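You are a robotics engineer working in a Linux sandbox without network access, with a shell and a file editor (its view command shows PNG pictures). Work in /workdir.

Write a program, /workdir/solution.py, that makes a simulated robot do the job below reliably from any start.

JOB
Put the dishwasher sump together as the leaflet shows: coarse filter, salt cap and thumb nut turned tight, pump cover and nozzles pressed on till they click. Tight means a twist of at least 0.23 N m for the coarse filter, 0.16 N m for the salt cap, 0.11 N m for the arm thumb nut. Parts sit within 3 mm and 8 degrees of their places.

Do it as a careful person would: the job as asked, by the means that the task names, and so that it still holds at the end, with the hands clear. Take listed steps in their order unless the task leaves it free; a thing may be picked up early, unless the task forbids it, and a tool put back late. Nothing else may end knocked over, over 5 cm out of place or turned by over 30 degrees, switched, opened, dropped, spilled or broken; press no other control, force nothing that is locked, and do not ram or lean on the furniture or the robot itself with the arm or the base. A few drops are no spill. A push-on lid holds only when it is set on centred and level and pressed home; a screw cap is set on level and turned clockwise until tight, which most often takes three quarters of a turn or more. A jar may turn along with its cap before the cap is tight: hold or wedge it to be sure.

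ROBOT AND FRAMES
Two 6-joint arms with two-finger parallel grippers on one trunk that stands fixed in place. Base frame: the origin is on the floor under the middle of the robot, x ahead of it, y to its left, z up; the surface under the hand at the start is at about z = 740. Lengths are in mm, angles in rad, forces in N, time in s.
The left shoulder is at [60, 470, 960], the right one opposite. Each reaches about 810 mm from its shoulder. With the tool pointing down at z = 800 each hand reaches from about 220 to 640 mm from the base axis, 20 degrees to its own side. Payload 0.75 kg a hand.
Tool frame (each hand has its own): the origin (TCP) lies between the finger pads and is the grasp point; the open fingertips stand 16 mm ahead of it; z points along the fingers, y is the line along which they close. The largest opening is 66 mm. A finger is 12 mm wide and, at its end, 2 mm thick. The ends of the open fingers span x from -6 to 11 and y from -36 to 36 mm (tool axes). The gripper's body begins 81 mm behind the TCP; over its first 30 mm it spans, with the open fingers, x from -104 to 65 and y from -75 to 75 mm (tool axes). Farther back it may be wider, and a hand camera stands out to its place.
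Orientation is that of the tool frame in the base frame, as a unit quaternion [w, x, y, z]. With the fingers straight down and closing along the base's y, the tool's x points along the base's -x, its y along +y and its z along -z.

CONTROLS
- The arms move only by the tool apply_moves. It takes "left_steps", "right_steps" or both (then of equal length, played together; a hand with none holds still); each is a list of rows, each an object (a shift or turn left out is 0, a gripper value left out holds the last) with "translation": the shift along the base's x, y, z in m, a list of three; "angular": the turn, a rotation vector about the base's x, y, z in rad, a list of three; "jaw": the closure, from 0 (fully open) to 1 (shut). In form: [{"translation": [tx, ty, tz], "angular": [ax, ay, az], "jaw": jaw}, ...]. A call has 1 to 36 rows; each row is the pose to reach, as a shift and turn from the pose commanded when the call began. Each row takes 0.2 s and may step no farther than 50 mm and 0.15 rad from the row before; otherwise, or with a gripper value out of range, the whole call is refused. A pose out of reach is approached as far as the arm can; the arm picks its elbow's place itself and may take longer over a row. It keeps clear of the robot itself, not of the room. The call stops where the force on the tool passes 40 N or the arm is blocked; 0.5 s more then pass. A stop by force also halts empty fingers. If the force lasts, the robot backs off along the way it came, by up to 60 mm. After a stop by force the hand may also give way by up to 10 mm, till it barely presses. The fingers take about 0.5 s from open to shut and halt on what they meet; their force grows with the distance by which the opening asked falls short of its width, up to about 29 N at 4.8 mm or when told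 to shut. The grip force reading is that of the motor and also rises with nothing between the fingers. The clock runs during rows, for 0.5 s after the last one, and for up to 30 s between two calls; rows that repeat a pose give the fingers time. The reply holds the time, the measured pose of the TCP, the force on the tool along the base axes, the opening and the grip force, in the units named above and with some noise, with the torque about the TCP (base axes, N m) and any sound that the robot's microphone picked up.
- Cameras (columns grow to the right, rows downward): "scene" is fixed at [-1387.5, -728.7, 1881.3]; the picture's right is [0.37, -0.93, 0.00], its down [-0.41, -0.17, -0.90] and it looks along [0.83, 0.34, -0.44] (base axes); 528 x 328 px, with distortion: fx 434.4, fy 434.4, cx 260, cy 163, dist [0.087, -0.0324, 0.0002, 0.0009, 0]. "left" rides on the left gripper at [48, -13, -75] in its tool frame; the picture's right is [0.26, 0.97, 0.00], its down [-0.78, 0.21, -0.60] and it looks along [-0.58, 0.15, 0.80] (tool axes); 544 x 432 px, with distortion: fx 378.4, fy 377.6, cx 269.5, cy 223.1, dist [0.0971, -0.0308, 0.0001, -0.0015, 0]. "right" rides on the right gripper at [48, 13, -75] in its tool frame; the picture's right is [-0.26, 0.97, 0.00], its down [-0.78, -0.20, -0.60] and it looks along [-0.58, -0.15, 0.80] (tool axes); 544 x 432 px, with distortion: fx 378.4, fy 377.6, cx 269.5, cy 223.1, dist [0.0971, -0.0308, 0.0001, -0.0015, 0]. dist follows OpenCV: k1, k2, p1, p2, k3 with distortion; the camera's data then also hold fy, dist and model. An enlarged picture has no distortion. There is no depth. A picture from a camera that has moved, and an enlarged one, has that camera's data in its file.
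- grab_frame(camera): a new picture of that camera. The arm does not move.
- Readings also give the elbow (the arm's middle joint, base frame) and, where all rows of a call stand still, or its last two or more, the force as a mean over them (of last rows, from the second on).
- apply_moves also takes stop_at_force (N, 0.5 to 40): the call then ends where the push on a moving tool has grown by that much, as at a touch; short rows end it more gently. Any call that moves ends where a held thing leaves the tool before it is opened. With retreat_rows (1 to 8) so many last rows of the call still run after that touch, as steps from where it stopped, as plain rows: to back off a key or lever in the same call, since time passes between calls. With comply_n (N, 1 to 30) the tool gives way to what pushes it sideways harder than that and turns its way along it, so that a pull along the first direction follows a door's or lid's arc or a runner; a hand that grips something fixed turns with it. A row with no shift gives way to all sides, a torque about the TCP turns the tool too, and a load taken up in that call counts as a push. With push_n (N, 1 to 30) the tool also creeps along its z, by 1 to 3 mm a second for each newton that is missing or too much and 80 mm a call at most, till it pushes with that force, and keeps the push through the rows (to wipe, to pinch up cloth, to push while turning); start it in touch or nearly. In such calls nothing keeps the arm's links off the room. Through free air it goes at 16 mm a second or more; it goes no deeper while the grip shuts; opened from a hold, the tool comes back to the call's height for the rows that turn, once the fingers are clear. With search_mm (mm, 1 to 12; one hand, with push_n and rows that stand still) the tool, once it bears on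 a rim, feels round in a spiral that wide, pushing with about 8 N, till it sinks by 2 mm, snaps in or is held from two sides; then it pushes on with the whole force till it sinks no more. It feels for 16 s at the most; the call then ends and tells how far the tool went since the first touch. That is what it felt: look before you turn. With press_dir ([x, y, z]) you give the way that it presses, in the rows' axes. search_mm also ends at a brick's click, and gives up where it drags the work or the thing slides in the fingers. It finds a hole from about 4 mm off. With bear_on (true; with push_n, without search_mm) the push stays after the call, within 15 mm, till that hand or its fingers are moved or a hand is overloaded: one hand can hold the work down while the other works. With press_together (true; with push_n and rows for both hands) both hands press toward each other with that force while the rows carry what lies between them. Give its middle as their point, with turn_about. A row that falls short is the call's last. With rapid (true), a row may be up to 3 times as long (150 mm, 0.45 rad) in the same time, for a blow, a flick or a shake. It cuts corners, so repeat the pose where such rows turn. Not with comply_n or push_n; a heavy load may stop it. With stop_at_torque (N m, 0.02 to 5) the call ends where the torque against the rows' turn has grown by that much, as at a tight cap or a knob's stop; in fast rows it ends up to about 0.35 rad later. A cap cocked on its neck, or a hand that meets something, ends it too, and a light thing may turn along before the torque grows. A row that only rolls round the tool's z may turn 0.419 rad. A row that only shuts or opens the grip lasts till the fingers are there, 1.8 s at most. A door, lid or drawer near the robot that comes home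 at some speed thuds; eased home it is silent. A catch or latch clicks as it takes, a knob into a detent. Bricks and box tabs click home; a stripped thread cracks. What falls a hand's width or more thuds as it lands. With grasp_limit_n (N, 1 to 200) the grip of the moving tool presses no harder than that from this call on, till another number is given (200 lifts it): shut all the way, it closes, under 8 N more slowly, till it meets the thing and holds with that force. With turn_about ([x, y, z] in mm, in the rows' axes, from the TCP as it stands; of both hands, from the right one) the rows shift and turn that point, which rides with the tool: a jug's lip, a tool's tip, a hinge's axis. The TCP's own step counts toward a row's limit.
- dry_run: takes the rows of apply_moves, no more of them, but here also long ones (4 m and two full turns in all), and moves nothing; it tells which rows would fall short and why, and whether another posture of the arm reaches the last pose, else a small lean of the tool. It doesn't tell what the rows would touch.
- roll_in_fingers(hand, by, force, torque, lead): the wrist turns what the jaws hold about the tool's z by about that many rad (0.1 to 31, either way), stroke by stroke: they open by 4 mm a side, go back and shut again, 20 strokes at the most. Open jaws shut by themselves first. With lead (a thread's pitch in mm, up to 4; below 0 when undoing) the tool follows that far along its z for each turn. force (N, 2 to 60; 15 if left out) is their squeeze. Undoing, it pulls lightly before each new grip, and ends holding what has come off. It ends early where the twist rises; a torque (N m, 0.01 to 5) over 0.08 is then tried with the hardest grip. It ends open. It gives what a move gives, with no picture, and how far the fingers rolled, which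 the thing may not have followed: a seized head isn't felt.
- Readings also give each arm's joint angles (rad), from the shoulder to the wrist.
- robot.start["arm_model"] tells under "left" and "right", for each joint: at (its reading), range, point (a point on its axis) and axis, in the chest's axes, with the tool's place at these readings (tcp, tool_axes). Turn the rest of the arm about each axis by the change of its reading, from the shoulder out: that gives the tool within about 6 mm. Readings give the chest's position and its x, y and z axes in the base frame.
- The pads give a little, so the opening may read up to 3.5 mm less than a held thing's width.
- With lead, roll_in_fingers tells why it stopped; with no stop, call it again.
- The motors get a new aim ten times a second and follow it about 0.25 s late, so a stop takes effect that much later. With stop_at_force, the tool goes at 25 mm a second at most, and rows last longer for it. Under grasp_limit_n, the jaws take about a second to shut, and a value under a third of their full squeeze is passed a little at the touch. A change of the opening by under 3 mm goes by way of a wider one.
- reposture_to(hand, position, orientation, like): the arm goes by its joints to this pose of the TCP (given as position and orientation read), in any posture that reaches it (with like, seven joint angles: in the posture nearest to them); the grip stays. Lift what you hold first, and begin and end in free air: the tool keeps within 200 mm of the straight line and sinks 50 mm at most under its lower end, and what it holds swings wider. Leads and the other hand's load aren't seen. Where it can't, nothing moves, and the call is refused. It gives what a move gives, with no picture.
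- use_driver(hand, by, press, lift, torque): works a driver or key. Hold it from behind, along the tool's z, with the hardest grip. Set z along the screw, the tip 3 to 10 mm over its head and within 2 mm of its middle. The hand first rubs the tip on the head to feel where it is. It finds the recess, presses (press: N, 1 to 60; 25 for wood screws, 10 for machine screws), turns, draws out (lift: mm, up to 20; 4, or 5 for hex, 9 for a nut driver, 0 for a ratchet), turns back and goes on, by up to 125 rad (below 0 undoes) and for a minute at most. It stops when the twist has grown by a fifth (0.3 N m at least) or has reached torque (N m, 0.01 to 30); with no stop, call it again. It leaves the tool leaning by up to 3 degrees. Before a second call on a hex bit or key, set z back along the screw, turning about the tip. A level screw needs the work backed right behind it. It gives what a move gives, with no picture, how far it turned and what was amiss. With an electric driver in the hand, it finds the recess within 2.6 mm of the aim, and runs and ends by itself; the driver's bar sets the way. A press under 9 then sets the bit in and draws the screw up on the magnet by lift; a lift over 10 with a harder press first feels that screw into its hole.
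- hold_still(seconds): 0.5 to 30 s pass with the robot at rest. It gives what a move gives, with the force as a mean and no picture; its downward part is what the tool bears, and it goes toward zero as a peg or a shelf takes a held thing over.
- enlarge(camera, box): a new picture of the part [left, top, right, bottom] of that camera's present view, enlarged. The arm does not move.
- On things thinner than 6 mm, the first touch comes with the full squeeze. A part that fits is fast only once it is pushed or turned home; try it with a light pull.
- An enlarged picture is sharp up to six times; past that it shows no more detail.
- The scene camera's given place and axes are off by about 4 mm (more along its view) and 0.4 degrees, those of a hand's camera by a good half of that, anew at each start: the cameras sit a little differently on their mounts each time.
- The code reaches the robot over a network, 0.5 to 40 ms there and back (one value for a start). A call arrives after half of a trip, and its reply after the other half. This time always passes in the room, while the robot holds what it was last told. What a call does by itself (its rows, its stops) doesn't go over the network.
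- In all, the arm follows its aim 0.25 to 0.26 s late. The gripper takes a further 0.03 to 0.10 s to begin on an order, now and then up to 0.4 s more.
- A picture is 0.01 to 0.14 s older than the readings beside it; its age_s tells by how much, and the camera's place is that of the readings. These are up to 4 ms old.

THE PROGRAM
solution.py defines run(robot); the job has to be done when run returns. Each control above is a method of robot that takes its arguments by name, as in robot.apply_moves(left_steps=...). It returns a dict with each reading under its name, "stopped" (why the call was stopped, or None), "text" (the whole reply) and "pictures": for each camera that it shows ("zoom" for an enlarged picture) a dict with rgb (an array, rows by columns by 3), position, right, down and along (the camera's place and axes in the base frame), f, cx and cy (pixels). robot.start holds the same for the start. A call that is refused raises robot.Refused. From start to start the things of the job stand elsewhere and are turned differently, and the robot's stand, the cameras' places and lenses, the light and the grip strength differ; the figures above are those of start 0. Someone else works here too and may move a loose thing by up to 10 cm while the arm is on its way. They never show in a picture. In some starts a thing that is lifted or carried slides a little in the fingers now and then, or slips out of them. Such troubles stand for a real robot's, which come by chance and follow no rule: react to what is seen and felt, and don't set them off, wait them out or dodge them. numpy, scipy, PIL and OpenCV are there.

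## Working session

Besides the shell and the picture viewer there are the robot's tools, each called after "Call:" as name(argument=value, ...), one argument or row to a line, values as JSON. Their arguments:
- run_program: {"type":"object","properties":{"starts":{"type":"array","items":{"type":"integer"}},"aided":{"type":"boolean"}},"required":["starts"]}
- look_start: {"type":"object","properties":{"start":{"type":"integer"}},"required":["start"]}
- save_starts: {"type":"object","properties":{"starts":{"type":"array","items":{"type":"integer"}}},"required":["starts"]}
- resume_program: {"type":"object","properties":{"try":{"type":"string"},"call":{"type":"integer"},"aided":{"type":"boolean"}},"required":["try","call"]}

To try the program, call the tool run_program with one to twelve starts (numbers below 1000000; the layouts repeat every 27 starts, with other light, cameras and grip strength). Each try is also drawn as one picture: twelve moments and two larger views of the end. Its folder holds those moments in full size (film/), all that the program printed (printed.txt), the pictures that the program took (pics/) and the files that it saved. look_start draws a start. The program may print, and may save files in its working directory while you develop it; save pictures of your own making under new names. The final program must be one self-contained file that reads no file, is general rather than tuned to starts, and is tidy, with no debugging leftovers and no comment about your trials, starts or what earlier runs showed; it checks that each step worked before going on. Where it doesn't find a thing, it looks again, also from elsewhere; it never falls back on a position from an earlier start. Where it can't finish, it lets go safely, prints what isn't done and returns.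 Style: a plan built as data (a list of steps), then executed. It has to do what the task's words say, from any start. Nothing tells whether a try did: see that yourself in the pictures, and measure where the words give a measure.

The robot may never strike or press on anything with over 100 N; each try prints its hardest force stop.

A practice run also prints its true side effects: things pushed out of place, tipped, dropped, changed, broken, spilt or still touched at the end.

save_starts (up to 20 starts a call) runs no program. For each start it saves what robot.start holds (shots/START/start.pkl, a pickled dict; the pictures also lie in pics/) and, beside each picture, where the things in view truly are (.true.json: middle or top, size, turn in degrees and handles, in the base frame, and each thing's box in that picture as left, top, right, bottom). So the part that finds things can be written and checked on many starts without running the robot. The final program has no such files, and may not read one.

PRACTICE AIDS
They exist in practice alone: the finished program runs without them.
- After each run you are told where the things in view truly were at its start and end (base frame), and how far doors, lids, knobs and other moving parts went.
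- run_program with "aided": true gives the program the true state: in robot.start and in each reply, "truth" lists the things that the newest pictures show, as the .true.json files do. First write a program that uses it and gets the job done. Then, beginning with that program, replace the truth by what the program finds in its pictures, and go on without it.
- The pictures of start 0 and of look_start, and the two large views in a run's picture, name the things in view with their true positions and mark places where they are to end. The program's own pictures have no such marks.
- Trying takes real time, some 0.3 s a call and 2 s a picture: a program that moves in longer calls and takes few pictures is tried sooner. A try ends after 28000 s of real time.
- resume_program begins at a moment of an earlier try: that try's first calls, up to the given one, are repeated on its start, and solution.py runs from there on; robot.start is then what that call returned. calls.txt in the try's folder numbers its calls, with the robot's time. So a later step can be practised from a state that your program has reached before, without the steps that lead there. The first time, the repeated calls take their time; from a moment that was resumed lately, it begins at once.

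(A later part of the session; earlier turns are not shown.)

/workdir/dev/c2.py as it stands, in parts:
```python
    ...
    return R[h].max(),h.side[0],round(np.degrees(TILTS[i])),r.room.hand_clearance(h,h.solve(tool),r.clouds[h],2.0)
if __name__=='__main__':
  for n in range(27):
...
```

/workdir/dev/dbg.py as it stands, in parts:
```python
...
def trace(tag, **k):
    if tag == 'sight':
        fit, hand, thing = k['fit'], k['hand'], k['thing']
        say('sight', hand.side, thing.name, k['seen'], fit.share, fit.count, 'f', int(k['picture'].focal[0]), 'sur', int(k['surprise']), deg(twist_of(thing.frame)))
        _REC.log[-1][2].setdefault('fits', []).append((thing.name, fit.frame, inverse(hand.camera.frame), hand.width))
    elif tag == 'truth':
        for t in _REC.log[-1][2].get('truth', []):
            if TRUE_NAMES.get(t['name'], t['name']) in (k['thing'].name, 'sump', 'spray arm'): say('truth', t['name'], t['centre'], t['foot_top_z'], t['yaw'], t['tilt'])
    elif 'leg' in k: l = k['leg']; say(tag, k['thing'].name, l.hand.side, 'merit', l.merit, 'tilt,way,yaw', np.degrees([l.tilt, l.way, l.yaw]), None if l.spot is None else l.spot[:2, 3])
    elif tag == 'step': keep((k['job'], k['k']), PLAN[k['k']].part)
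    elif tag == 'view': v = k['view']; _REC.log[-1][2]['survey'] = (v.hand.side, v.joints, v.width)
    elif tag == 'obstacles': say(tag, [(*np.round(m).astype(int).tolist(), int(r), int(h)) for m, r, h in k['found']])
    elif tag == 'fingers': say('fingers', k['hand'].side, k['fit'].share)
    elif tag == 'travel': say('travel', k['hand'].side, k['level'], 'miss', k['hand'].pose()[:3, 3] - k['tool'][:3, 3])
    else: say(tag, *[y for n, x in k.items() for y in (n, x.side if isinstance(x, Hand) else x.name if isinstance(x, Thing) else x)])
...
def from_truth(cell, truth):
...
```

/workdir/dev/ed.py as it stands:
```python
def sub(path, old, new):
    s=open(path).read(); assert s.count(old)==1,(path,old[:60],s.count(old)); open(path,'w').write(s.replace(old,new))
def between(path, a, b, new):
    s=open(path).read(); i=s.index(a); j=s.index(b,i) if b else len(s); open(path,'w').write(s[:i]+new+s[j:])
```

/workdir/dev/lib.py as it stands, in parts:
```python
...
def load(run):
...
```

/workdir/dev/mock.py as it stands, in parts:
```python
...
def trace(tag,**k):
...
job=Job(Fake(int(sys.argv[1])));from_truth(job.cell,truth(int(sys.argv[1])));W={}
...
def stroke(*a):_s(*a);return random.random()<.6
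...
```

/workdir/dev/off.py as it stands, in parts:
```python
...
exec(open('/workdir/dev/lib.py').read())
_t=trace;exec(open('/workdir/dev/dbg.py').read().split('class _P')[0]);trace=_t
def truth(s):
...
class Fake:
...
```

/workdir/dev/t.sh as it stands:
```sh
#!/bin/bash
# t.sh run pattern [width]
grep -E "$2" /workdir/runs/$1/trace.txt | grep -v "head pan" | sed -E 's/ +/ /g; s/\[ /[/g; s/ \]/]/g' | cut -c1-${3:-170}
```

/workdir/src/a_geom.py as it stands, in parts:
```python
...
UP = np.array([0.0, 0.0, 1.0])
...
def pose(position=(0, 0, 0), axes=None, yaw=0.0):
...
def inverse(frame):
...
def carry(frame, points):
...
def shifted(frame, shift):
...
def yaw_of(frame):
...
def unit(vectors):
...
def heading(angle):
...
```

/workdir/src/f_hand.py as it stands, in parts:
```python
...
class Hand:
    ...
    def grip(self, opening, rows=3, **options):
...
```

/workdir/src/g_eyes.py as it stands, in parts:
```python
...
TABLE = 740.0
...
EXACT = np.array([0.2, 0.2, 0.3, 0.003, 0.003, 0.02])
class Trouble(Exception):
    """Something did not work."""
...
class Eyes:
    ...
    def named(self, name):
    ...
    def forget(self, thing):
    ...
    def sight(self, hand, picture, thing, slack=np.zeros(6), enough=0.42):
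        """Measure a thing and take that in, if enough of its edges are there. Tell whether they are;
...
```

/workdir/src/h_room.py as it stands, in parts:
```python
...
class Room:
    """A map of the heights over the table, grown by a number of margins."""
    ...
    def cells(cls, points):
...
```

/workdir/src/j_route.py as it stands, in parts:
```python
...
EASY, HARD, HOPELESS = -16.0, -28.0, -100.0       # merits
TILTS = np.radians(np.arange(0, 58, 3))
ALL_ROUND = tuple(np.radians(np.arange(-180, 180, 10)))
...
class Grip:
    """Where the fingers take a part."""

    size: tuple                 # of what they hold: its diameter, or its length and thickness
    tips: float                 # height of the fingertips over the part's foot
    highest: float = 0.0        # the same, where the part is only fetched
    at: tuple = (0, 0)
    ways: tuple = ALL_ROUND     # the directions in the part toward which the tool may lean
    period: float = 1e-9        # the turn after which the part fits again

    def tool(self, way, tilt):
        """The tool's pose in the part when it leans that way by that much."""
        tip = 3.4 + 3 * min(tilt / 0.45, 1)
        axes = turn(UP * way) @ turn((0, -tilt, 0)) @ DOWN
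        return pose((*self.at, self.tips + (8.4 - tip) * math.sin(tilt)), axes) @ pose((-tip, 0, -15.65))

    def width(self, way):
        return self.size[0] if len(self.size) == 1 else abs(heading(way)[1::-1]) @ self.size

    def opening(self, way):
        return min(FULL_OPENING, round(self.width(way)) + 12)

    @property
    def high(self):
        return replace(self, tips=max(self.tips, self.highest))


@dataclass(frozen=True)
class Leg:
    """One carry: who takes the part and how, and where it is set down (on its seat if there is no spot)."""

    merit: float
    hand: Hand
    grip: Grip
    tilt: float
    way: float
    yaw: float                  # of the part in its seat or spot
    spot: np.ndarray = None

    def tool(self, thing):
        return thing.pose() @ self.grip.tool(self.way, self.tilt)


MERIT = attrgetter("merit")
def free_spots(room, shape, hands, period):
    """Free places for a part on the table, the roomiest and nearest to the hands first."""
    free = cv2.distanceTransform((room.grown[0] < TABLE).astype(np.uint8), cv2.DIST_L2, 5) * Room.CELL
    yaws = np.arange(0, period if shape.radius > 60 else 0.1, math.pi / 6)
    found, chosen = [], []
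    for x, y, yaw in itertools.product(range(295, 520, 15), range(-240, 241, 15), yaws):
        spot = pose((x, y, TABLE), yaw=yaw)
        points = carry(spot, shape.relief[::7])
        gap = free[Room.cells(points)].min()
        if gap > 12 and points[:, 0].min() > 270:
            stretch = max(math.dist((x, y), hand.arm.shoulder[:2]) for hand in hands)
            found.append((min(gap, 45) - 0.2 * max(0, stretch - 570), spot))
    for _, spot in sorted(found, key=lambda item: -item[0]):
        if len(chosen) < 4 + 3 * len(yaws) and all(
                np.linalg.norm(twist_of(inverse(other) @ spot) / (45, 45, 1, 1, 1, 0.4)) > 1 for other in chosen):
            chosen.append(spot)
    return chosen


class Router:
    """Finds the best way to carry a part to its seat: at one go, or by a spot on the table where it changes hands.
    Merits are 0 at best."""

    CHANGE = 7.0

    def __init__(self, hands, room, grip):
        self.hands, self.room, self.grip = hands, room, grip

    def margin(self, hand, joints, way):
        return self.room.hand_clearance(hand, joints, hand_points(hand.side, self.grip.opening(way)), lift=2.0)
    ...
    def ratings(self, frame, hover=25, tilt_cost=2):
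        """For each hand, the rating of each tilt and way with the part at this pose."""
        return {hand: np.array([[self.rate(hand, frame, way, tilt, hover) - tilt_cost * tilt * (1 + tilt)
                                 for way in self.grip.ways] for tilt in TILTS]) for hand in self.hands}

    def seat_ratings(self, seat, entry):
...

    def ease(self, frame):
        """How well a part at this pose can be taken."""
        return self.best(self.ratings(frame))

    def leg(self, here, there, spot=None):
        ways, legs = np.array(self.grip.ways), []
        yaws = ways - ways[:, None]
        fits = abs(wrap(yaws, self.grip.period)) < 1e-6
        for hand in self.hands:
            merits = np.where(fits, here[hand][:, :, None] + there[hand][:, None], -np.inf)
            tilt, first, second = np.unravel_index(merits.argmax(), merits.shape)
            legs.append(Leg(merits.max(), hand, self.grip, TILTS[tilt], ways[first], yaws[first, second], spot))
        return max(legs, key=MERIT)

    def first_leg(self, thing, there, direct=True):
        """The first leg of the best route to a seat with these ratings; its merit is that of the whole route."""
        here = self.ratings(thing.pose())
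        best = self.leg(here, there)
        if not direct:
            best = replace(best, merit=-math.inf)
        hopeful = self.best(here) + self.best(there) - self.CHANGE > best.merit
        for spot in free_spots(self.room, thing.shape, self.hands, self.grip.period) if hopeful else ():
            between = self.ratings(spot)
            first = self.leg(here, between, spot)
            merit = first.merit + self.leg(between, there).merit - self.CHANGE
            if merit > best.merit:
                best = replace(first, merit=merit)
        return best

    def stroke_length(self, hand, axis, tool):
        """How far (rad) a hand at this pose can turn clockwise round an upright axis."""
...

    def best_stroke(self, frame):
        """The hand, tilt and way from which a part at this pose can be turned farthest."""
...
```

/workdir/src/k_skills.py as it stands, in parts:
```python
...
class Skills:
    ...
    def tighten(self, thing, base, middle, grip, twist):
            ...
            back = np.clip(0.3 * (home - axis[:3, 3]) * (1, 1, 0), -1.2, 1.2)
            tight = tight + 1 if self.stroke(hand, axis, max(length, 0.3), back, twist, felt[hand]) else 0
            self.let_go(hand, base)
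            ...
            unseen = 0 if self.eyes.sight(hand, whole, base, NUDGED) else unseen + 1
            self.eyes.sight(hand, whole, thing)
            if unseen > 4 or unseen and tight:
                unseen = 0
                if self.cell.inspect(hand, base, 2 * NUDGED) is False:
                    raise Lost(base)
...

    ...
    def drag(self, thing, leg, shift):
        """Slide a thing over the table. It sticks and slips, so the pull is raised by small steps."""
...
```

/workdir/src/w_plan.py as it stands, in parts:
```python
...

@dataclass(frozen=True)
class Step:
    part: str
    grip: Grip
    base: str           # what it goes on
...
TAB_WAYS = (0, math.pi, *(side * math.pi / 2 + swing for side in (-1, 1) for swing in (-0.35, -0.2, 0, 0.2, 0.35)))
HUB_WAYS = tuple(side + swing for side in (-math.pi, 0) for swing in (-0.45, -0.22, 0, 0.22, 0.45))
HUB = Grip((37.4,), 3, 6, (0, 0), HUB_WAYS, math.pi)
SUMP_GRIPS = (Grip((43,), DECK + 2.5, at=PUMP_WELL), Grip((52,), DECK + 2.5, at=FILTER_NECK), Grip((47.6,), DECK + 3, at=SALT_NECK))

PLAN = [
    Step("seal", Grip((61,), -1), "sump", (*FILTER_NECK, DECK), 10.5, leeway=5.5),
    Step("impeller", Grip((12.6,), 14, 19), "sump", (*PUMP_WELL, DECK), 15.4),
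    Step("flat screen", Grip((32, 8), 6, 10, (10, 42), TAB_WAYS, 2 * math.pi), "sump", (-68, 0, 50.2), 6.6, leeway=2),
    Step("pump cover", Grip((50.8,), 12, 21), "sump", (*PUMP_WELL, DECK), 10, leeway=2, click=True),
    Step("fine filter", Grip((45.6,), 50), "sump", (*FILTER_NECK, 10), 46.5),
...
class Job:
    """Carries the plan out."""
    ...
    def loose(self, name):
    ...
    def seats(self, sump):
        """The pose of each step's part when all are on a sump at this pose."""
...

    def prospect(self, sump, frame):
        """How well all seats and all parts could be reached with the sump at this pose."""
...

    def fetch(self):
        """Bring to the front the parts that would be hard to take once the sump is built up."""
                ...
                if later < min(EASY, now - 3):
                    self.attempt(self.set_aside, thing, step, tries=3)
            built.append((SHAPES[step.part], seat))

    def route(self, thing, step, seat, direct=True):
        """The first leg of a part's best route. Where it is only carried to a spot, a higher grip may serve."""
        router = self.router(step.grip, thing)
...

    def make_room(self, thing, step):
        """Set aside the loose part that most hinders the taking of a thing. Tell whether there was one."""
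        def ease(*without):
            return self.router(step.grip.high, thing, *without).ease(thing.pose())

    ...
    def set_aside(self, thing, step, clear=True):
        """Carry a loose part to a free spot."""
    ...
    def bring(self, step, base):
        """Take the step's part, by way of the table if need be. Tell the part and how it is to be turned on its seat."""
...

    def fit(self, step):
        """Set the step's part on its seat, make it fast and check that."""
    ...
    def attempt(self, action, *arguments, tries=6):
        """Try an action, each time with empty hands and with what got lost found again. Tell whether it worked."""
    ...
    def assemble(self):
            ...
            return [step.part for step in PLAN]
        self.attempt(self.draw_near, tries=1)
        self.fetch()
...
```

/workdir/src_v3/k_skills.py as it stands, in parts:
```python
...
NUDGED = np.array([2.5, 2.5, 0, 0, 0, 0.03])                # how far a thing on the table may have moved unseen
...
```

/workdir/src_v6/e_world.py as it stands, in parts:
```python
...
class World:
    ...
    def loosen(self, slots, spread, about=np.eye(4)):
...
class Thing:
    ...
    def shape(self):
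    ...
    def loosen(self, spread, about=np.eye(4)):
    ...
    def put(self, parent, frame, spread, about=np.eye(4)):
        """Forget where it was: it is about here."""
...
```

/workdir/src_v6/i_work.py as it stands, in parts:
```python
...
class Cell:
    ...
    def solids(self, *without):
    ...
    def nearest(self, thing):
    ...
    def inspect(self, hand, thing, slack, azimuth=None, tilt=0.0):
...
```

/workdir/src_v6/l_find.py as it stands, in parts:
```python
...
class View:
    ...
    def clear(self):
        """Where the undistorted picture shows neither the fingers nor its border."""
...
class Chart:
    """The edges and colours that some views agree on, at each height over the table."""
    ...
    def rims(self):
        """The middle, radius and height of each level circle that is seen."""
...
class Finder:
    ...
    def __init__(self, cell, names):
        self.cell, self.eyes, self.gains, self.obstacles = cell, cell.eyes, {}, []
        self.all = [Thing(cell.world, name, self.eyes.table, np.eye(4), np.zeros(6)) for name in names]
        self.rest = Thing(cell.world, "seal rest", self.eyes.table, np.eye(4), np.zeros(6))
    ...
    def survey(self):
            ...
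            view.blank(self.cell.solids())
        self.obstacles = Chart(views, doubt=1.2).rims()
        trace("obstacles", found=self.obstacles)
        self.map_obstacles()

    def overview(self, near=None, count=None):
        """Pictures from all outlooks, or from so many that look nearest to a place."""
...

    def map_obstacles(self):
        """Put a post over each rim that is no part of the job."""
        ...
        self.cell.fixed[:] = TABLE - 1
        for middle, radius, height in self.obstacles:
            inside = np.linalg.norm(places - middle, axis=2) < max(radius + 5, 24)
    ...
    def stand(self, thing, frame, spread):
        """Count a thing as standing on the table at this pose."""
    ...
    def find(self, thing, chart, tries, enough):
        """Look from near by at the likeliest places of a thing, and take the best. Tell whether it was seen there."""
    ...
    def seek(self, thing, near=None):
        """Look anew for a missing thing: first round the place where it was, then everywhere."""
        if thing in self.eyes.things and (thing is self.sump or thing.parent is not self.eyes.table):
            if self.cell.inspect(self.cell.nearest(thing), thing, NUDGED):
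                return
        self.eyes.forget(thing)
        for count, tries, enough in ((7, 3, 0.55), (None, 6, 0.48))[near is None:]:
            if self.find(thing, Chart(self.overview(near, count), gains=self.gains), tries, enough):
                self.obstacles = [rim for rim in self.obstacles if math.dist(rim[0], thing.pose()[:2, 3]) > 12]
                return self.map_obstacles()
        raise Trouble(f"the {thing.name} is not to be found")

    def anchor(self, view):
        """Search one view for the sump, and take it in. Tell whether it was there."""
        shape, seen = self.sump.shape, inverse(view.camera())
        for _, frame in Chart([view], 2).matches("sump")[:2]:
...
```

View /workdir/m.png

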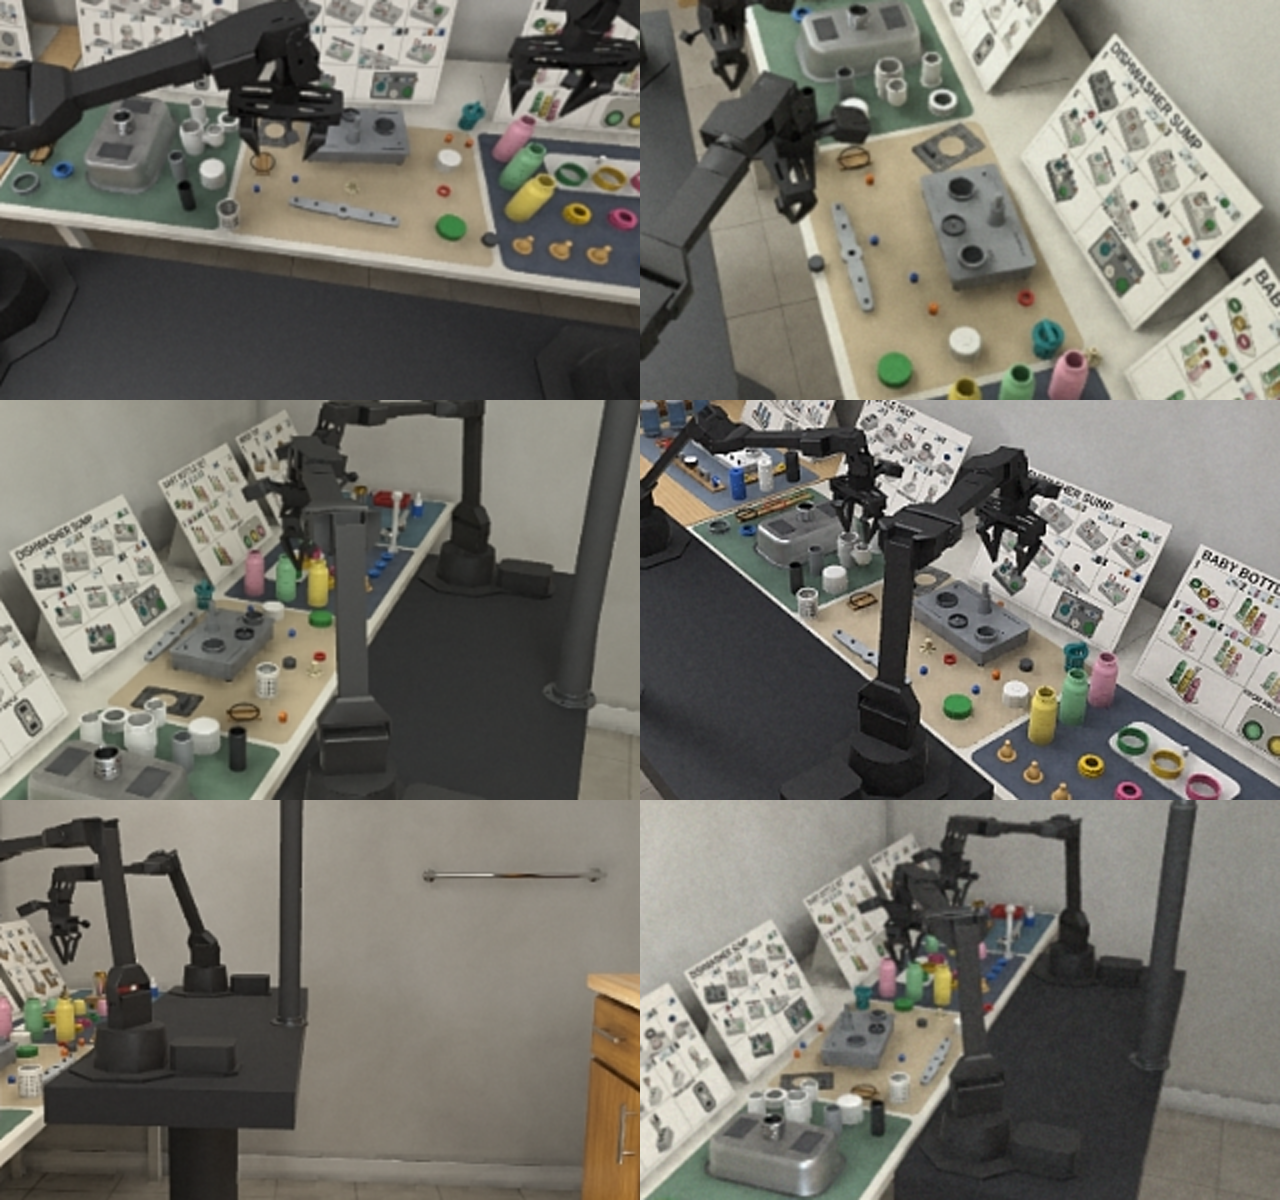

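```bash
cd /workdir && cp -r src src_v7 && cat > /tmp/e1.py <<'E'
exec(open('/workdir/dev/ed.py').read())
R='src/j_route.py'
sub(R,'''    period: float = 1e-9        # the turn after which the part fits again
''','''    period: float = 1e-9        # the turn after which the part fits again
    others: tuple = ()          # further grips, by which it may be fetched
    cost: float = 0.0
''')
between(R,'''    @property
    def high(self):''','''

@dataclass(frozen=True)
class Leg''','''    @property
    def spares(self):
        """The grips that serve where the part is only fetched."""
        return self.others + (replace(self, tips=self.highest, cost=2),) * (self.highest > 0)
''')
between(R,'''    free = cv2.distanceTransform''','''    for _, spot in sorted(found''','''    yaws = np.arange(0, period if shape.radius > 60 else 0.1, math.pi / 6)
    found, chosen = [], []
    for x, y, yaw in itertools.product(range(295, 650, 15), range(-330, 331, 15), yaws):
        spot = pose((x, y, TABLE), yaw=yaw)
        gap = room.gap(shape, spot)
        if gap > 12:
            stretch = max(math.dist((x, y), hand.arm.shoulder[:2]) for hand in hands)
            found.append((min(gap, 45) - 0.2 * max(0, stretch - 570), spot))
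''')
sub(R,'''way, tilt, hover) - tilt_cost * tilt * (1 + tilt)
                                 for way in self.grip.ways] for tilt in TILTS]) for hand in self.hands}''','''way, tilt, hover) - tilt_cost * tilt * (1 + tilt)
                                 for way in self.grip.ways] for tilt in TILTS]) - self.grip.cost for hand in self.hands}''')
between(R,'''    def ease(self, frame):''','''    def leg(self, here''','''    def takers(self, frame):
        """The ratings of a part at this pose, by this router and, where they are poor, by those of the spare grips."""
        here = self.ratings(frame)
        spares = [Router(self.hands, self.room, grip) for grip in self.grip.spares if self.best(here) < EASY]
        return {self: here, **{router: router.ratings(frame) for router in spares}}

    def ease(self, frame):
        """How well a part at this pose can be taken."""
        return max(map(self.best, self.takers(frame).values()))

''')
between(R,'''        here = self.ratings(thing.pose())
        best = self.leg''','''    def stroke_length''','''        takers = self.takers(thing.pose())
        best = self.leg(takers[self], there)
        if not direct:
            best = replace(best, merit=-math.inf)
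        hopeful = max(map(self.best, takers.values())) + self.best(there) - self.CHANGE > best.merit
        period = max(router.grip.period for router in takers)
        for spot in free_spots(self.room, thing.shape, self.hands, period) if hopeful else ():
            between = self.ratings(spot)
            onward = self.leg(between, there).merit - self.CHANGE
            for router, here in takers.items():
                first = router.leg(here, between if router is self else router.ratings(spot), spot)
                best = max(best, replace(first, merit=first.merit + onward), key=MERIT)
        return best

''')
P='src/w_plan.py'
sub(P,'''HUB = Grip((37.4,), 3, 6, (0, 0), HUB_WAYS, math.pi)
''','''BLADE_GRIPS = tuple(Grip((0, width), 3, 0, (side * x, 0), (0, math.pi), 2 * math.pi, cost=4)
                    for x, width in ((38, 30), (82, 26)) for side in (-1, 1))
HUB = Grip((37.4,), 3, 6, (0, 0), HUB_WAYS, math.pi, BLADE_GRIPS)
''')
between(P,'''    def prospect(self''','''    def fetch(self):''','''    def prospect(self, sump, frame, parts):
        """How well all seats, and these parts, could be reached with the sump at this pose."""
        room, merits = Room(self.cell.fixed, [(sump.shape, frame)]), []
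        for step, seat in self.seats(frame).items():
            router = Router(self.cell.hands, room, step.grip)
            merits.append(router.best(router.seat_ratings(seat, step.entry)))
            if step.twist:
                leg = router.best_stroke(seat)
                merits.append(EASY + 25 * ((-leg.yaw if leg else 0) - 1.3))
        merits += [Router(self.cell.hands, room, step.grip).ease(thing.pose()) for thing, step in parts.items()]
        return np.clip(np.subtract(merits, EASY), HOPELESS, 0).sum()

    def best_shift(self, sump):
        """The shift of the sump that pays best, if any does, and the loose parts that are in its way."""
        start, parts = sump.pose(), self.parts()
        room, now = self.cell.room(sump, *parts), self.prospect(sump, start, parts)
        best, gain = (None, []), 8
        for length, angle in itertools.product((20, 35, 50, 75), np.radians([180, 145, 215, 110, 250])):
            path = [shifted(start, share * length * heading(angle)) for share in (1 / 3, 2 / 3, 1)]
            swept = Room(np.zeros_like(self.cell.fixed), [(sump.shape, frame) for frame in path])
            hindering = [thing for thing in parts if swept.gap(thing.shape, thing.pose()) < 6 + 0.1 * length]
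            cost = now + 0.1 * length + 5 * len(hindering)
            if -cost > gain and min(room.gap(sump.shape, frame) for frame in path) > 6 + 0.1 * length:
                after = self.prospect(sump, path[-1], {thing: parts[thing] for thing in parts if thing not in hindering})
                if after - cost > gain:
                    best, gain = (length * heading(angle), hindering), after - cost
        trace("prospect", now=now, gain=gain, shift=best[0], hindering=[thing.name for thing in best[1]])
        return best

    def draw_near(self):
        """Pull the sump nearer where it, or a part behind it, is hard to reach."""
        sump, = self.eyes.named("sump")
        shift, hindering = self.best_shift(sump)
        if shift is None:
            return
        goal, legs = shifted(sump.pose(), shift), []
        self.finder.map_obstacles(kept=carry(goal, sump.shape.relief))
        for thing in hindering:
            self.set_aside(thing, self.parts()[thing])
        self.finder.map_obstacles()
        for router in map(self.router, SUMP_GRIPS):
            leg = router.leg(router.ratings(sump.pose()), router.ratings(goal))
            lever = abs(np.cross(goal[:3, :2] @ leg.grip.at, unit(shift))[2])
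            legs.append(replace(leg, merit=leg.merit - 0.15 * lever))
        if max(legs, key=MERIT).merit > HOPELESS:
            self.skills.drag(sump, max(legs, key=MERIT), shift)

''')
between(P,'''        """The first leg of a part's best route. Where''','''    def make_room''','''        """The first leg of a part's best route to its seat."""
        router = self.router(step.grip, thing)
        return router.first_leg(thing, router.seat_ratings(seat, step.entry), direct)

''')
sub(P,'self.router(step.grip.high, thing, *without)','self.router(step.grip, thing, *without)')
sub(P,'self.attempt(self.draw_near, tries=1)','self.attempt(self.draw_near, tries=3)')
F='src/l_find.py'
sub(F,'''        self.obstacles = Chart(views, doubt=1.2).rims()
''','''        self.obstacles = Chart(views, doubt=1.2).rims()
        points = np.vstack([carry(frame, shape.skeleton)[:, :2] for shape, frame in self.cell.solids()])
        self.field = points.min(0) - (0, 15), points.max(0) + 15
''')
sub(F,'''        self.cell, self.eyes, self.gains, self.obstacles = cell, cell.eyes, {}, []
''','''        self.cell, self.eyes, self.gains, self.obstacles, self.field = cell, cell.eyes, {}, [], None
''')
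between(F,'''    def map_obstacles(self):''','''        for middle, radius, height in self.obstacles:''','''    def map_obstacles(self, kept=np.zeros((0, 3))):
        """Put a post over each rim that is no part of the job. Only the field that the job's things stood in counts
        as free table, but for some points that are kept clear."""
        places = np.moveaxis(np.indices(Room.SIZE), 0, -1) * Room.CELL + Room.CORNER
        self.cell.fixed[:] = TABLE - ((places > self.field[0]) & (places < self.field[1])).all(2)
        self.cell.fixed[Room.cells(kept)] = TABLE
''')
between(F,'''        if thing in self.eyes.things and (thing is self.sump''','''    def anchor(self''','''        if thing in self.eyes.things and (thing is self.sump or thing.parent is not self.eyes.table):
            hand = self.cell.nearest(thing)
            if self.cell.inspect(hand, self.sump, 3 * NUDGED) and (thing is self.sump or self.cell.inspect(hand, thing, NUDGED)):
                return
        self.eyes.forget(thing)
        self.cell.fixed[:] = TABLE + 125
        for count, tries, enough in ((7, 3, 0.55), (None, 6, 0.48))[near is None:]:
            if self.find(thing, Chart(self.overview(near, count), gains=self.gains), tries, enough):
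                self.obstacles = [rim for rim in self.obstacles if math.dist(rim[0], thing.pose()[:2, 3]) > 12]
                return self.map_obstacles()
        raise Trouble(f"the {thing.name} is not to be found")

''')
K='src/k_skills.py'
sub(K,'''tight = tight + 1 if self.stroke(hand, axis, max(length, 0.3), back, twist, felt[hand]) else 0''','''tight = tight + 1 if length > 0.1 and self.stroke(hand, axis, max(length, 0.3), back, twist, felt[hand]) else 0''')
sub(K,'''            self.eyes.sight(hand, whole, thing)
            if unseen > 4 or unseen and tight:
                unseen = 0
                if self.cell.inspect(hand, base, 2 * NUDGED) is False:''','''            if self.eyes.sight(hand, whole, thing) is False or unseen > 4 or unseen and tight:
                unseen = 0
                base.loosen(2 * NUDGED)
                if self.cell.inspect(hand, base, NUDGED) is False:''')
E
python3 /tmp/e1.py && grep -h "sight .* \(salt cap\|coarse filter\|thumb nut\) False" runs/035*/trace.txt | wc -l; for d in runs/035*; do echo -n "$(grep -c "sight .* \(salt cap\|coarse filter\|thumb nut\) False" $d/trace.txt) "; done; echo; cat dev/mock.py | head -60
```

```text
10
2 0 1 0 0 0 0 5 0 1 0 1 
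# control-flow smoke test: perfect arms, no pictures
exec(open('/workdir/dev/off.py').read().split('def best_pick')[0])
import random
Fake.Refused=type('R',(Exception,),{})
def trace(tag,**k):
    if tag=='TROUBLE':print('!!',k['what'])
    if tag in('step','room','swing','prospect'):print(tag,k.get('k',''),end='; ',flush=True)
def deg(t):return t
job=Job(Fake(int(sys.argv[1])));from_truth(job.cell,truth(int(sys.argv[1])));W={}
def play(s,aims,openings=None,**o):
    s.aim=aims[-1];s.joints=s.aim-s.lag(s.aim,SINKING);s.torque=np.array([0,0,random.choice([0,1,1,1])*1.0])*s.spin;
    if openings is not None:s.opening=openings[-1]
    s.width=s.opening or W['w']
    if s.held and (s.held.name=='pump cover' or 'nozzle' in s.held.name) and W.get('press'):s.clicked=True
Hand.play=play;Hand.spin=0;Hand.reset=lambda s:None;Hand.look=lambda s,box=None:s.whole
_c=Skills.close_on
def close_on(s,thing,leg,look=True):W['w']=leg.grip.width(leg.way)-.8;W['press']=False;_c(s,thing,leg,look)
Skills.close_on=close_on
_p=Skills.press
def press(hand):W['press']=True;return _p(hand)
Skills.press=staticmethod(press)
_s=Skills.stroke
def stroke(*a):_s(*a);return random.random()<.6
Skills.stroke=staticmethod(stroke)
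def measure(s,hand,p,thing,slack=None):return Fit(s.world.between(hand.camera,thing)[0],np.eye(6),np.zeros(6),.9,random.choice([200]))
Eyes.measure=measure
job.attempt(job.draw_near);job.fetch();print(job.build(0))
arm,=job.eyes.named('spray arm');arm.frame=arm.frame@pose(yaw=.5);job.square(.07);job.attempt(job.withdraw)
```

```bash
cd /workdir && cat > /tmp/e2.py <<'E'
exec(open('/workdir/dev/ed.py').read())
P='src/w_plan.py'
sub(P,'''        sump, = self.eyes.named("sump")
        shift, hindering = self.best_shift(sump)
''','''        sump, = self.eyes.named("sump")
        self.finder.map_obstacles()
        shift, hindering = self.best_shift(sump)
''')
sub(P,'''            self.set_aside(thing, self.parts()[thing])
        self.finder.map_obstacles()
''','''            self.set_aside(thing, self.parts()[thing])
''')
E
python3 /tmp/e2.py; python3 - <<'E'
import glob,re,pickle,numpy as np
LAY=pickle.load(open('/workdir/dev/layouts.pkl','rb'))
obs={}
for f in sorted(glob.glob('/workdir/runs/*/trace.txt')):
    n=int(re.search(r'start(\d+)',f).group(1))%27
    for l in open(f):
        if 'obstacles [' in l: obs[n]=eval(l[l.index('obstacles [')+10:]);break
print(sorted(obs))
off={}
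for n in range(27):
    for t in LAY[n]:
        if t['name']=='yellow baby bottle':off[n]=(t['centre'][0]-400,t['centre'][1]+305)
        if t['name']=='trap cup':off[n]=(t['centre'][0]-393,t['centre'][1]-367)
        if t['name']=='outlet pipe':off[n]=(t['centre'][0]-310,t['centre'][1]-405)
print({n:tuple(int(round(v/50)*50) for v in o) for n,o in off.items()})
ref=obs[5]
for n in range(27):
    if n not in obs:
        dx,dy=off[n];obs[n]=[(x+dx,y+dy,r,h) for x,y,r,h in ref]
pickle.dump(obs,open('/workdir/dev/obs.pkl','wb'))
E
cat >> dev/off.py <<'E'
E
cat > dev/dry.py <<'E'
exec(open('/workdir/dev/off.py').read().split('def best_pick')[0])
Fake.Refused=type('R',(Exception,),{})
OBS=pickle.load(open('/workdir/dev/obs.pkl','rb'))
def setup(n,dx=0,dy=0):
    job=Job(Fake(n));from_truth(job.cell,truth(n));f=job.finder
    for t in job.eyes.things:t.frame=shifted(t.frame,np.array([dx,dy,0.]))
    for t in job.eyes.named('seal'):f.stand(f.rest,shifted(t.pose(),-9*UP),1)
    f.obstacles=[(np.array([x+dx,y+dy]),r,h) for x,y,r,h in OBS[n%27]]
    points=np.vstack([carry(frame, shape.skeleton)[:, :2] for shape, frame in job.cell.solids()]);f.field=points.min(0)-(0,15),points.max(0)+15
    f.map_obstacles();return job
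def dry(a):
    n,dx,dy=(*map(int,a.split(',')),0,0)[:3]
    out=[];t0=time.process_time()
    def trace_(tag,**k):
        if tag=='prospect':out.append(f"P{k['now']:.0f}+{k['gain']:.0f}{'' if k['shift'] is None else k['shift'][:2].round()}{k['hindering'] or ''}")
        if tag=='route' and (k['leg'].merit<-24 or k['leg'].spot is not None):out.append(f"{k['thing'].name[:3]}{k['leg'].merit:.0f}{'' if k['leg'].spot is None else '>'}{'*' if k['leg'].grip.cost else ''}")
        if tag=='room':out.append(f"ROOM({k['thing'].name[:3]}:{k['other'].name[:3]})")
        if tag=='TROUBLE':out.append('!!'+k['what'][-160:])
    globals()['trace']=trace_
    job=setup(n,dx,dy);S=job.skills;table=job.eyes.table
    def take(thing,leg):S.thing=thing
    def set_down(hand,spot):S.thing.frame=inverse(table.frame)@spot
    def drag(thing,leg,shift):thing.frame=shifted(thing.frame,shift);out.append(f'drag{leg.merit:.0f}')
    S.take,S.set_down,S.drag=take,set_down,drag
    job.attempt(job.draw_near,tries=1);out.append(f'{time.process_time()-t0:.0f}s');job.fetch();out.append('|')
    for step in PLAN:
        base,=job.eyes.named(step.base)
        try:thing,yaw=job.bring(step,base)
        except Exception as e:out.append('FAIL '+str(e));break
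        thing.put(base,pose(step.seat,yaw=yaw),EXACT);job.fitted[step]=thing
        if step.twist:
            l=job.router(step.grip,thing).best_stroke(thing.pose())
            if l is None or l.yaw>-1.2:out.append(f"STROKE({step.part[:4]}{l and round(l.yaw,1)})")
    return f"{a} {time.process_time()-t0:.0f}s "+' '.join(out)
if __name__=='__main__':
    from multiprocessing import Pool
    with Pool(os.cpu_count()) as p:
        for l in p.imap(dry,sys.argv[1:],1):print(l,flush=True)
E
timeout 570 python3 dev/dry.py 15 16 20 10
```

```text
[0, 1, 2, 3, 4, 5, 6, 7, 8, 9, 10, 11, 12, 13, 14, 15, 16, 17, 18, 20, 22, 25]
{0: (0, 0), 1: (0, -100), 3: (0, 50), 4: (0, -50), 5: (0, 0), 6: (0, 50), 7: (0, 50), 8: (0, -100), 9: (0, 50), 10: (0, -200), 11: (0, 50), 12: (50, 50), 13: (0, -50), 14: (0, -100), 15: (0, -100), 16: (50, -150), 17: (0, 50), 18: (0, -100), 19: (0, 100), 20: (100, -100), 21: (0, -100), 23: (0, 0), 24: (0, 0), 26: (0, 0)}
15 36s P-74+72[-20.   0.] drag-2 16s | fla-25> spr-31
16 77s P-40+30[-29.  20.] drag-10 67s | sea-20> fla-inf FAIL no hand can bring the flat screen to its place
20 107s P-163+131[-75.   0.]['blue nozzle'] blu-38> drag-4 86s | ROOM(imp:coa) coa-25> imp-50> fla-inf FAIL no hand can bring the flat screen to its place
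10 29s P-0+8 7s ora-27>* | fla-22>
```

```bash
cd /workdir && cat > /tmp/d1.py <<'E'
__name__='x'
exec(open('/workdir/dev/dry.py').read())
def picture(job,extra=()):
    room=job.cell.room();g=room.grown[0];im=np.dstack([np.clip((g-TABLE+1)*2+40*(g>=TABLE),0,255)]*3).astype(np.uint8)
    for sh,fr in extra:im[Room.cells(carry(fr,sh.relief))]=(0,0,255)
    return cv2.resize(im[40:380,60:580][::-1,::-1],None,fx=1.2,fy=1.2)
ims=[]
for n,sh in ((16,(-29,20,0)),(20,(-75,0,0))):
    job=setup(n);s,=job.eyes.named('sump');ims.append(picture(job));s.frame=shifted(s.frame,np.array(sh))
    step=PLAN[2];t,=job.loose(step.part);r=job.router(step.grip,t)
    here=r.ratings(t.pose());there=r.seat_ratings(job.seats(s.pose())[step],step.entry)
    print(n,t.pose()[:2,3],np.degrees(yaw_of(t.pose())),s.pose()[:2,3],np.degrees(yaw_of(s.pose())),{h.side:(v.max().round(),there[h].max().round()) for h,v in here.items()})
    sp=free_spots(r.room,t.shape,job.cell.hands,step.grip.period);print(len(sp),[(int(p[0,3]),int(p[1,3]),int(np.degrees(yaw_of(p)))) for p in sp])
    ims.append(picture(job,[(t.shape,p) for p in sp]))
cv2.imwrite('m.png',np.vstack([np.hstack(ims[:2]),np.hstack(ims[2:])]))
E
python3 /tmp/d1.py; dev/t.sh 035_start232 "route" | head -5;  dev/t.sh 035_start236 "route" | head -8
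```

```text
16 [633.  96.] -91.0 [583. -82.] 96.00000000000001 {'left': (np.float64(-5.0), np.float64(-inf)), 'right': (np.float64(-inf), np.float64(-2.0))}
4 [(640, 120, 90), (640, 120, -90), (460, -210, 0), (460, -210, 180)]
20 [657. 152.] 110.0 [561. -64.] -93.0 {'left': (np.float64(-2.0), np.float64(-18.0)), 'right': (np.float64(-inf), np.float64(-25.0))}
20 [(610, 150, -90), (610, 150, 90), (580, 150, 0), (580, 150, 180), (640, 135, 59), (640, 135, -120), (610, 150, 119), (610, 150, -60), (595, 150, -150), (580, 150, 149), (640, 150, 180), (640, 150, 0), (595, 150, 59), (595, 150, -120), (580, 150, -30), (595, 150, 29), (640, 150, -150), (625, 150, -30), (640, 150, 149), (640, 150, 29)]
[115] route seal left merit -17.95 tilt,way,yaw [3. -30. -30.] [310. -15.]
[135] route seal right merit -10.48 tilt,way,yaw [12. 90. -150.] None
[227] route impeller right merit -14.49 tilt,way,yaw [30. 40. -70.] None
[268] route flat screen left merit -21.45 tilt,way,yaw [48. 69.95 0.] [325. -15.]
[290] route flat screen right merit -1.80 tilt,way,yaw [0. -101.46 0.] None
[113] route seal left merit -25.17 tilt,way,yaw [33. 80. -20.] None
[143] route coarse filter right merit -27.31 tilt,way,yaw [24. -120. 170.] [325. -180.]
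[164] route impeller right merit -47.17 tilt,way,yaw [57. -30. 160.] [295. 90.]
[184] route impeller right merit -7.56 tilt,way,yaw [24. -90. 230.] None
```

View /workdir/m.png

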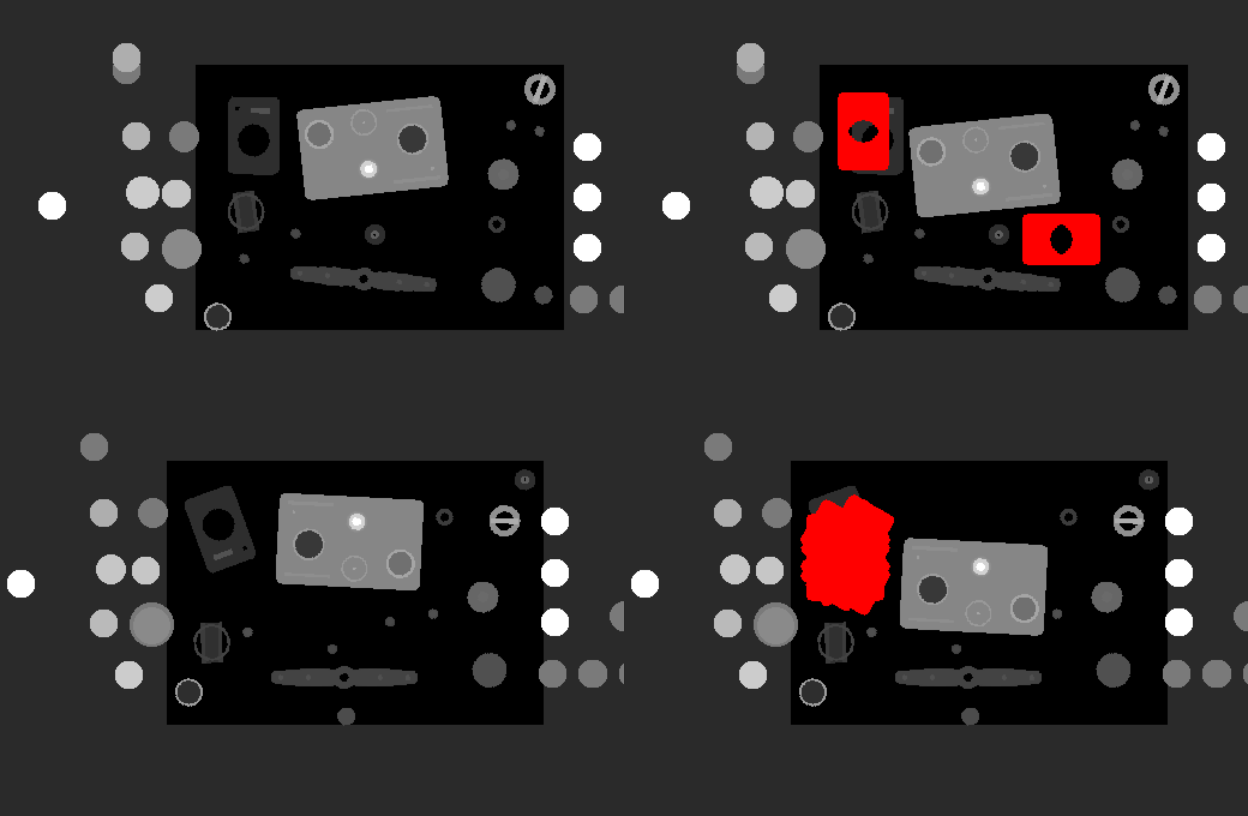

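```bash
cd /workdir && cat > /tmp/d2.py <<'E'
__name__='x'
exec(open('/workdir/dev/dry.py').read())
np.set_printoptions(linewidth=200,precision=0,suppress=True)
def show(R):
    for h,v in R.items():
        ok=np.isfinite(v).any(1)
        print(h.side,'ways',np.degrees(TAB_WAYS).round())
        for t,row in list(zip(TILTS[ok],v[ok]))[::2]:print(int(round(np.degrees(t))),' '.join('   .' if not np.isfinite(x) else f'{x:4.0f}' for x in row))
for n,sh in ((20,(-75,0,0)),):
    job=setup(n);s,=job.eyes.named('sump');s.frame=shifted(s.frame,np.array(sh))
    step=PLAN[2];t,=job.loose(step.part);r=job.router(step.grip,t)
    show(r.ratings(t.pose()));show(r.seat_ratings(job.seats(s.pose())[step],step.entry))
    show(r.ratings(pose((580,150,740),yaw=-math.pi/2)))
E
python3 /tmp/d2.py
```

```text
left ways [   0.  180. -110. -101.  -90.  -79.  -70.   70.   79.   90.  101.  110.]
18    .   -7   -5   -6    .    .    .    .    .    .    .    .
24    .   -4   -2   -4   -7    .    .    .    .    .    .    .
30    .  -20   -3   -3   -5    .    .    .    .    .    .    .
36    .  -91   -4   -4   -5    .    .    .    .    .    .    .
42    . -115   -6   -6   -5    .    .    .    .    .    .    .
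48    . -116   -7   -7   -6    .    .    .    .    .    .    .
54    . -117  -15  -11  -10    .    .    .    .    .    .    .
right ways [   0.  180. -110. -101.  -90.  -79.  -70.   70.   79.   90.  101.  110.]
left ways [   0.  180. -110. -101.  -90.  -79.  -70.   70.   79.   90.  101.  110.]
42    .    .    .    .    .    .    .  -19    .    .    .    .
48    .    .    .    .    .    .    .  -18  -21    .    .    .
54    .    .    .    .    .    .    .  -21  -22    .    .    .
right ways [   0.  180. -110. -101.  -90.  -79.  -70.   70.   79.   90.  101.  110.]
39    .    .    .    .    .    .    .    .    .    .    .  -32
45    .    .    .    .    .    .    .    .    .    .  -27  -25
51    .    .    .    .    .    .    .    .    .    .  -26  -33
57    .    .    .    .    .    .    .    .    .    .  -26  -37
left ways [   0.  180. -110. -101.  -90.  -79.  -70.   70.   79.   90.  101.  110.]
18    .    .    .    .    .    .    .   -5   -6    .    .    .
24    .    .    .    .    .    .    .   -2   -2   -4   -7    .
30    .    .    .    .    .    .    .   -2   -3   -3   -5    .
36    .    .    .    .    .    .    .   -3   -4   -4   -4   -6
42    .    .    .    .    .    .    .   -4   -5   -5   -5   -9
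48    .    .    .    .    .    .    .    .   -7   -7   -7  -13
54    .    .    .    .    .    .    .  -13  -12  -11  -11  -16
right ways [   0.  180. -110. -101.  -90.  -79.  -70.   70.   79.   90.  101.  110.]
```

```bash
cd /workdir && cat > /tmp/e3.py <<'E'
exec(open('/workdir/dev/ed.py').read())
R='src/j_route.py'
sub(R,'''    """One carry: who takes the part and how, and where it is set down (on its seat if there is no spot)."""
''','''    """One carry: who takes the part and how, and where it is set down on its way to its seat."""
''')
sub(R,'''    yaw: float                  # of the part in its seat or spot
    spot: np.ndarray = None
''','''    yaw: float                  # of the part on its first spot, or else on its seat
    spots: tuple = ()
''')
sub(R,'''    """Finds the best way to carry a part to its seat: at one go, or by a spot on the table where it changes hands.
    Merits are 0 at best."""''','''    """Finds the best way to carry a part to its seat: at one go, or by spots on the table where it is taken anew.
    Merits are 0 at best."""''')
sub(R,'def leg(self, here, there, spot=None):','def leg(self, here, there):')
sub(R,'yaws[first, second], spot))','yaws[first, second]))')
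between(R,'''    def first_leg(self''','''    def stroke_length''','''    def joined(self, here, spot, between, onward):
        """The leg to a spot, with the merit and the spots of the whole route that goes on with the onward leg."""
        leg = self.leg(here, between)
        return replace(leg, merit=leg.merit + onward.merit - self.CHANGE, spots=(spot, *onward.spots))

    def first_leg(self, thing, seat, entry, direct=True):
        """The first leg of the best route to a seat; its merit is that of the whole route."""
        takers, there = self.takers(thing.pose()), self.seat_ratings(seat, entry)
        best = self.leg(takers[self], there)
        if not direct:
            best = replace(best, merit=-math.inf)
        if max(map(self.best, takers.values())) + self.best(there) - self.CHANGE > best.merit:
            spots = free_spots(self.room, thing.shape, self.hands, max(router.grip.period for router in takers))
            stops = [(spot, between := self.ratings(spot), self.leg(between, there)) for spot in spots]
            for spot, between, last in stops:
                onward = max(last, *(self.joined(between, *stop) for stop in stops), key=MERIT)
                for router, here in takers.items():
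                    leg = router.joined(here, spot, between if router is self else router.ratings(spot), onward)
                    best = max(best, leg, key=MERIT)
        return best

''')
P='src/w_plan.py'
between(P,'''    def best_shift(self''','''    def fetch(self):''','''    def in_way(self, shape, frames, margin):
        """The loose parts that stand too near to a shape at these poses."""
        swept = Room(np.zeros_like(self.cell.fixed), [(shape, frame) for frame in frames])
        return [thing for thing in self.parts() if swept.gap(thing.shape, thing.pose()) < margin]

    def clear(self, shape, frames, things):
        """Set these parts aside, away from a shape at these poses."""
        try:
            self.finder.map_obstacles(kept=np.vstack([carry(frame, shape.relief) for frame in frames]))
            for thing in things:
                self.set_aside(thing)
        finally:
            self.finder.map_obstacles()

    def best_path(self, sump):
        """The poses along which it pays best to slide the sump, if it pays at all, and the parts in their way."""
        start, parts = sump.pose(), self.parts()
        room, now = self.cell.room(sump, *parts), self.prospect(sump, start, parts)
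        best, gain = ([], []), 8
        for length, angle in itertools.product((20, 35, 50, 75), np.radians([180, 145, 215, 110, 250])):
            path, margin = [shifted(start, share * length * heading(angle)) for share in (1 / 3, 2 / 3, 1)], 6 + 0.1 * length
            hindering = self.in_way(sump.shape, path, margin)
            cost = now + 0.1 * length + 5 * len(hindering)
            if -cost > gain and min(room.gap(sump.shape, frame) for frame in path) > margin:
                after = self.prospect(sump, path[-1], {thing: parts[thing] for thing in parts if thing not in hindering})
                if after - cost > gain:
                    best, gain = (path, hindering), after - cost
        trace("prospect", now=now, gain=gain, shift=(best[0][-1] - start)[:3, 3] if best[0] else None, hindering=[thing.name for thing in best[1]])
        return best

    def draw_near(self):
        """Pull the sump nearer where it, or a part behind it, is hard to reach."""
        sump, = self.eyes.named("sump")
        path, hindering = self.best_path(sump)
        if not path:
            return
        self.clear(sump.shape, path, hindering)
        shift, legs = (path[-1] - sump.pose())[:3, 3] * (1, 1, 0), []
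        for router in map(self.router, SUMP_GRIPS):
            leg = router.leg(router.ratings(sump.pose()), router.ratings(path[-1]))
            lever = abs(np.cross(sump.pose()[:3, :2] @ leg.grip.at, unit(shift))[2])
            legs.append(replace(leg, merit=leg.merit - 0.15 * lever))
        if max(legs, key=MERIT).merit > HOPELESS:
            self.skills.drag(sump, max(legs, key=MERIT), shift)

''')
sub(P,'self.attempt(self.set_aside, thing, step, tries=3)','self.attempt(self.set_aside, thing, tries=3)')
between(P,'''    def route(self, thing''','''    def fit(self, step):''','''    def make_room(self, thing):
        """Set aside the loose part that most hinders the taking of a thing. Tell whether there was one."""
        def ease(*without):
            return self.router(self.parts()[thing].grip, thing, *without).ease(thing.pose())

        near = [other for other in self.parts() if 0 < math.dist(other.pose()[:3, 3], thing.pose()[:3, 3]) < 230]
        now = ease()
        if now > HARD or ease(*near) <= now + 10:
            return False
        other = max(near, key=lambda other: ease(other) - ease(*(third for third in near if third is not other)))
        trace("room", thing=thing, other=other, now=now)
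        self.set_aside(other, patience=0)
        return True

    def make_way(self, thing, step, seat, now):
        """Clear small parts off the spots that would give a large part a better route. Tell whether there were any."""
        small = [other for other in self.parts() if other.shape.radius < LARGE < thing.shape.radius]
        leg = self.router(step.grip, thing, *small).first_leg(thing, seat, step.entry)
        hindering = [other for other in self.in_way(thing.shape, leg.spots, 25) if other in small]
        if not hindering or leg.merit <= now + 10 + 5 * len(hindering):
            return False
        trace("way", thing=thing, hindering=[other.name for other in hindering], merit=leg.merit)
        self.clear(thing.shape, leg.spots, hindering)
        return True

    def set_aside(self, thing, patience=2):
        """Carry a loose part to a free spot."""
        for _ in range(patience):
            if not self.make_room(thing):
                break
        (sump,), step = self.eyes.named("sump"), self.parts()[thing]
        self.move(thing, self.router(step.grip, thing).first_leg(thing, self.seats(sump.pose())[step], step.entry, direct=False))

    def move(self, thing, leg):
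        """Take a part, and set it down if the leg ends on a spot."""
        trace("route", thing=thing, leg=leg)
        if leg.merit < HOPELESS:
            raise Trouble(f"no hand can bring the {thing.name} to its place")
        self.skills.take(thing, leg)
        if leg.spots:
            self.skills.set_down(leg.hand, leg.spots[0] @ pose(yaw=leg.yaw))

    def bring(self, step, base):
        """Take the step's part, by way of the table if need be. Tell the part and how it is to be turned on its seat."""
        if not self.loose(step.part):
            self.finder.seek(next(thing for thing in self.finder.all if thing.name == step.part and thing not in self.eyes.things))
        for _ in range(7):
            seat = base.pose() @ pose(step.seat)
            legs = {thing: self.router(step.grip, thing).first_leg(thing, seat, step.entry) for thing in self.loose(step.part)}
            thing, leg = max(legs.items(), key=lambda option: option[1].merit)
            if leg.merit > HARD or not (self.make_room(thing) or self.make_way(thing, step, seat, leg.merit)):
                self.move(thing, leg)
                if not leg.spots:
                    return thing, leg.yaw
        raise Trouble(f"no hand can bring the {step.part} to its place")

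''')
sub(R,'''TILTS = np''','''LARGE = 60.0                                      # the radius from which a part's turn matters on the table
TILTS = np''')
sub(R,'shape.radius > 60','shape.radius > LARGE')
sub('dev/dbg.py',"None if l.spot is None else l.spot[:2, 3])","[np.r_[s[:2, 3], np.degrees(yaw_of(s))].round().tolist() for s in l.spots], 'spare' * (l.grip.cost > 0))")
sub('dev/dry.py',"or k['leg'].spot is not None)","or k['leg'].spots)")
sub('dev/dry.py',"{'' if k['leg'].spot is None else '>'}","{'>'*len(k['leg'].spots)}")
sub('dev/dry.py',"        if tag=='room'","        if tag=='way':out.append(f\"WAY({k['hindering']}{k['merit']:.0f})\")\n        if tag=='room'")
E
python3 /tmp/e3.py; grep -n "\.spot\b" src/*.py; timeout 570 python3 dev/dry.py 16 20
```

```text
16 120s P-40+30[-29.  20.] drag-10 77s | sea-20> WAY(['fine filter', 'salt cap', 'bearing ring', 'blue nozzle']-39) fin-13> sal-28> bea-13> blu-12> fla-39>> fla-18> pum-28
20 137s P-163+131[-75.   0.]['blue nozzle'] blu-38> drag-4 98s | ROOM(imp:coa) coa-25> imp-50> fla-48>> fla-36>/workdir/src/h_room.py:52: RuntimeWarning: overflow encountered in multiply
  return cv2.distanceTransform((self.grown[0] < TABLE).astype(np.uint8), cv2.DIST_L2, 5) * self.CELL
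```

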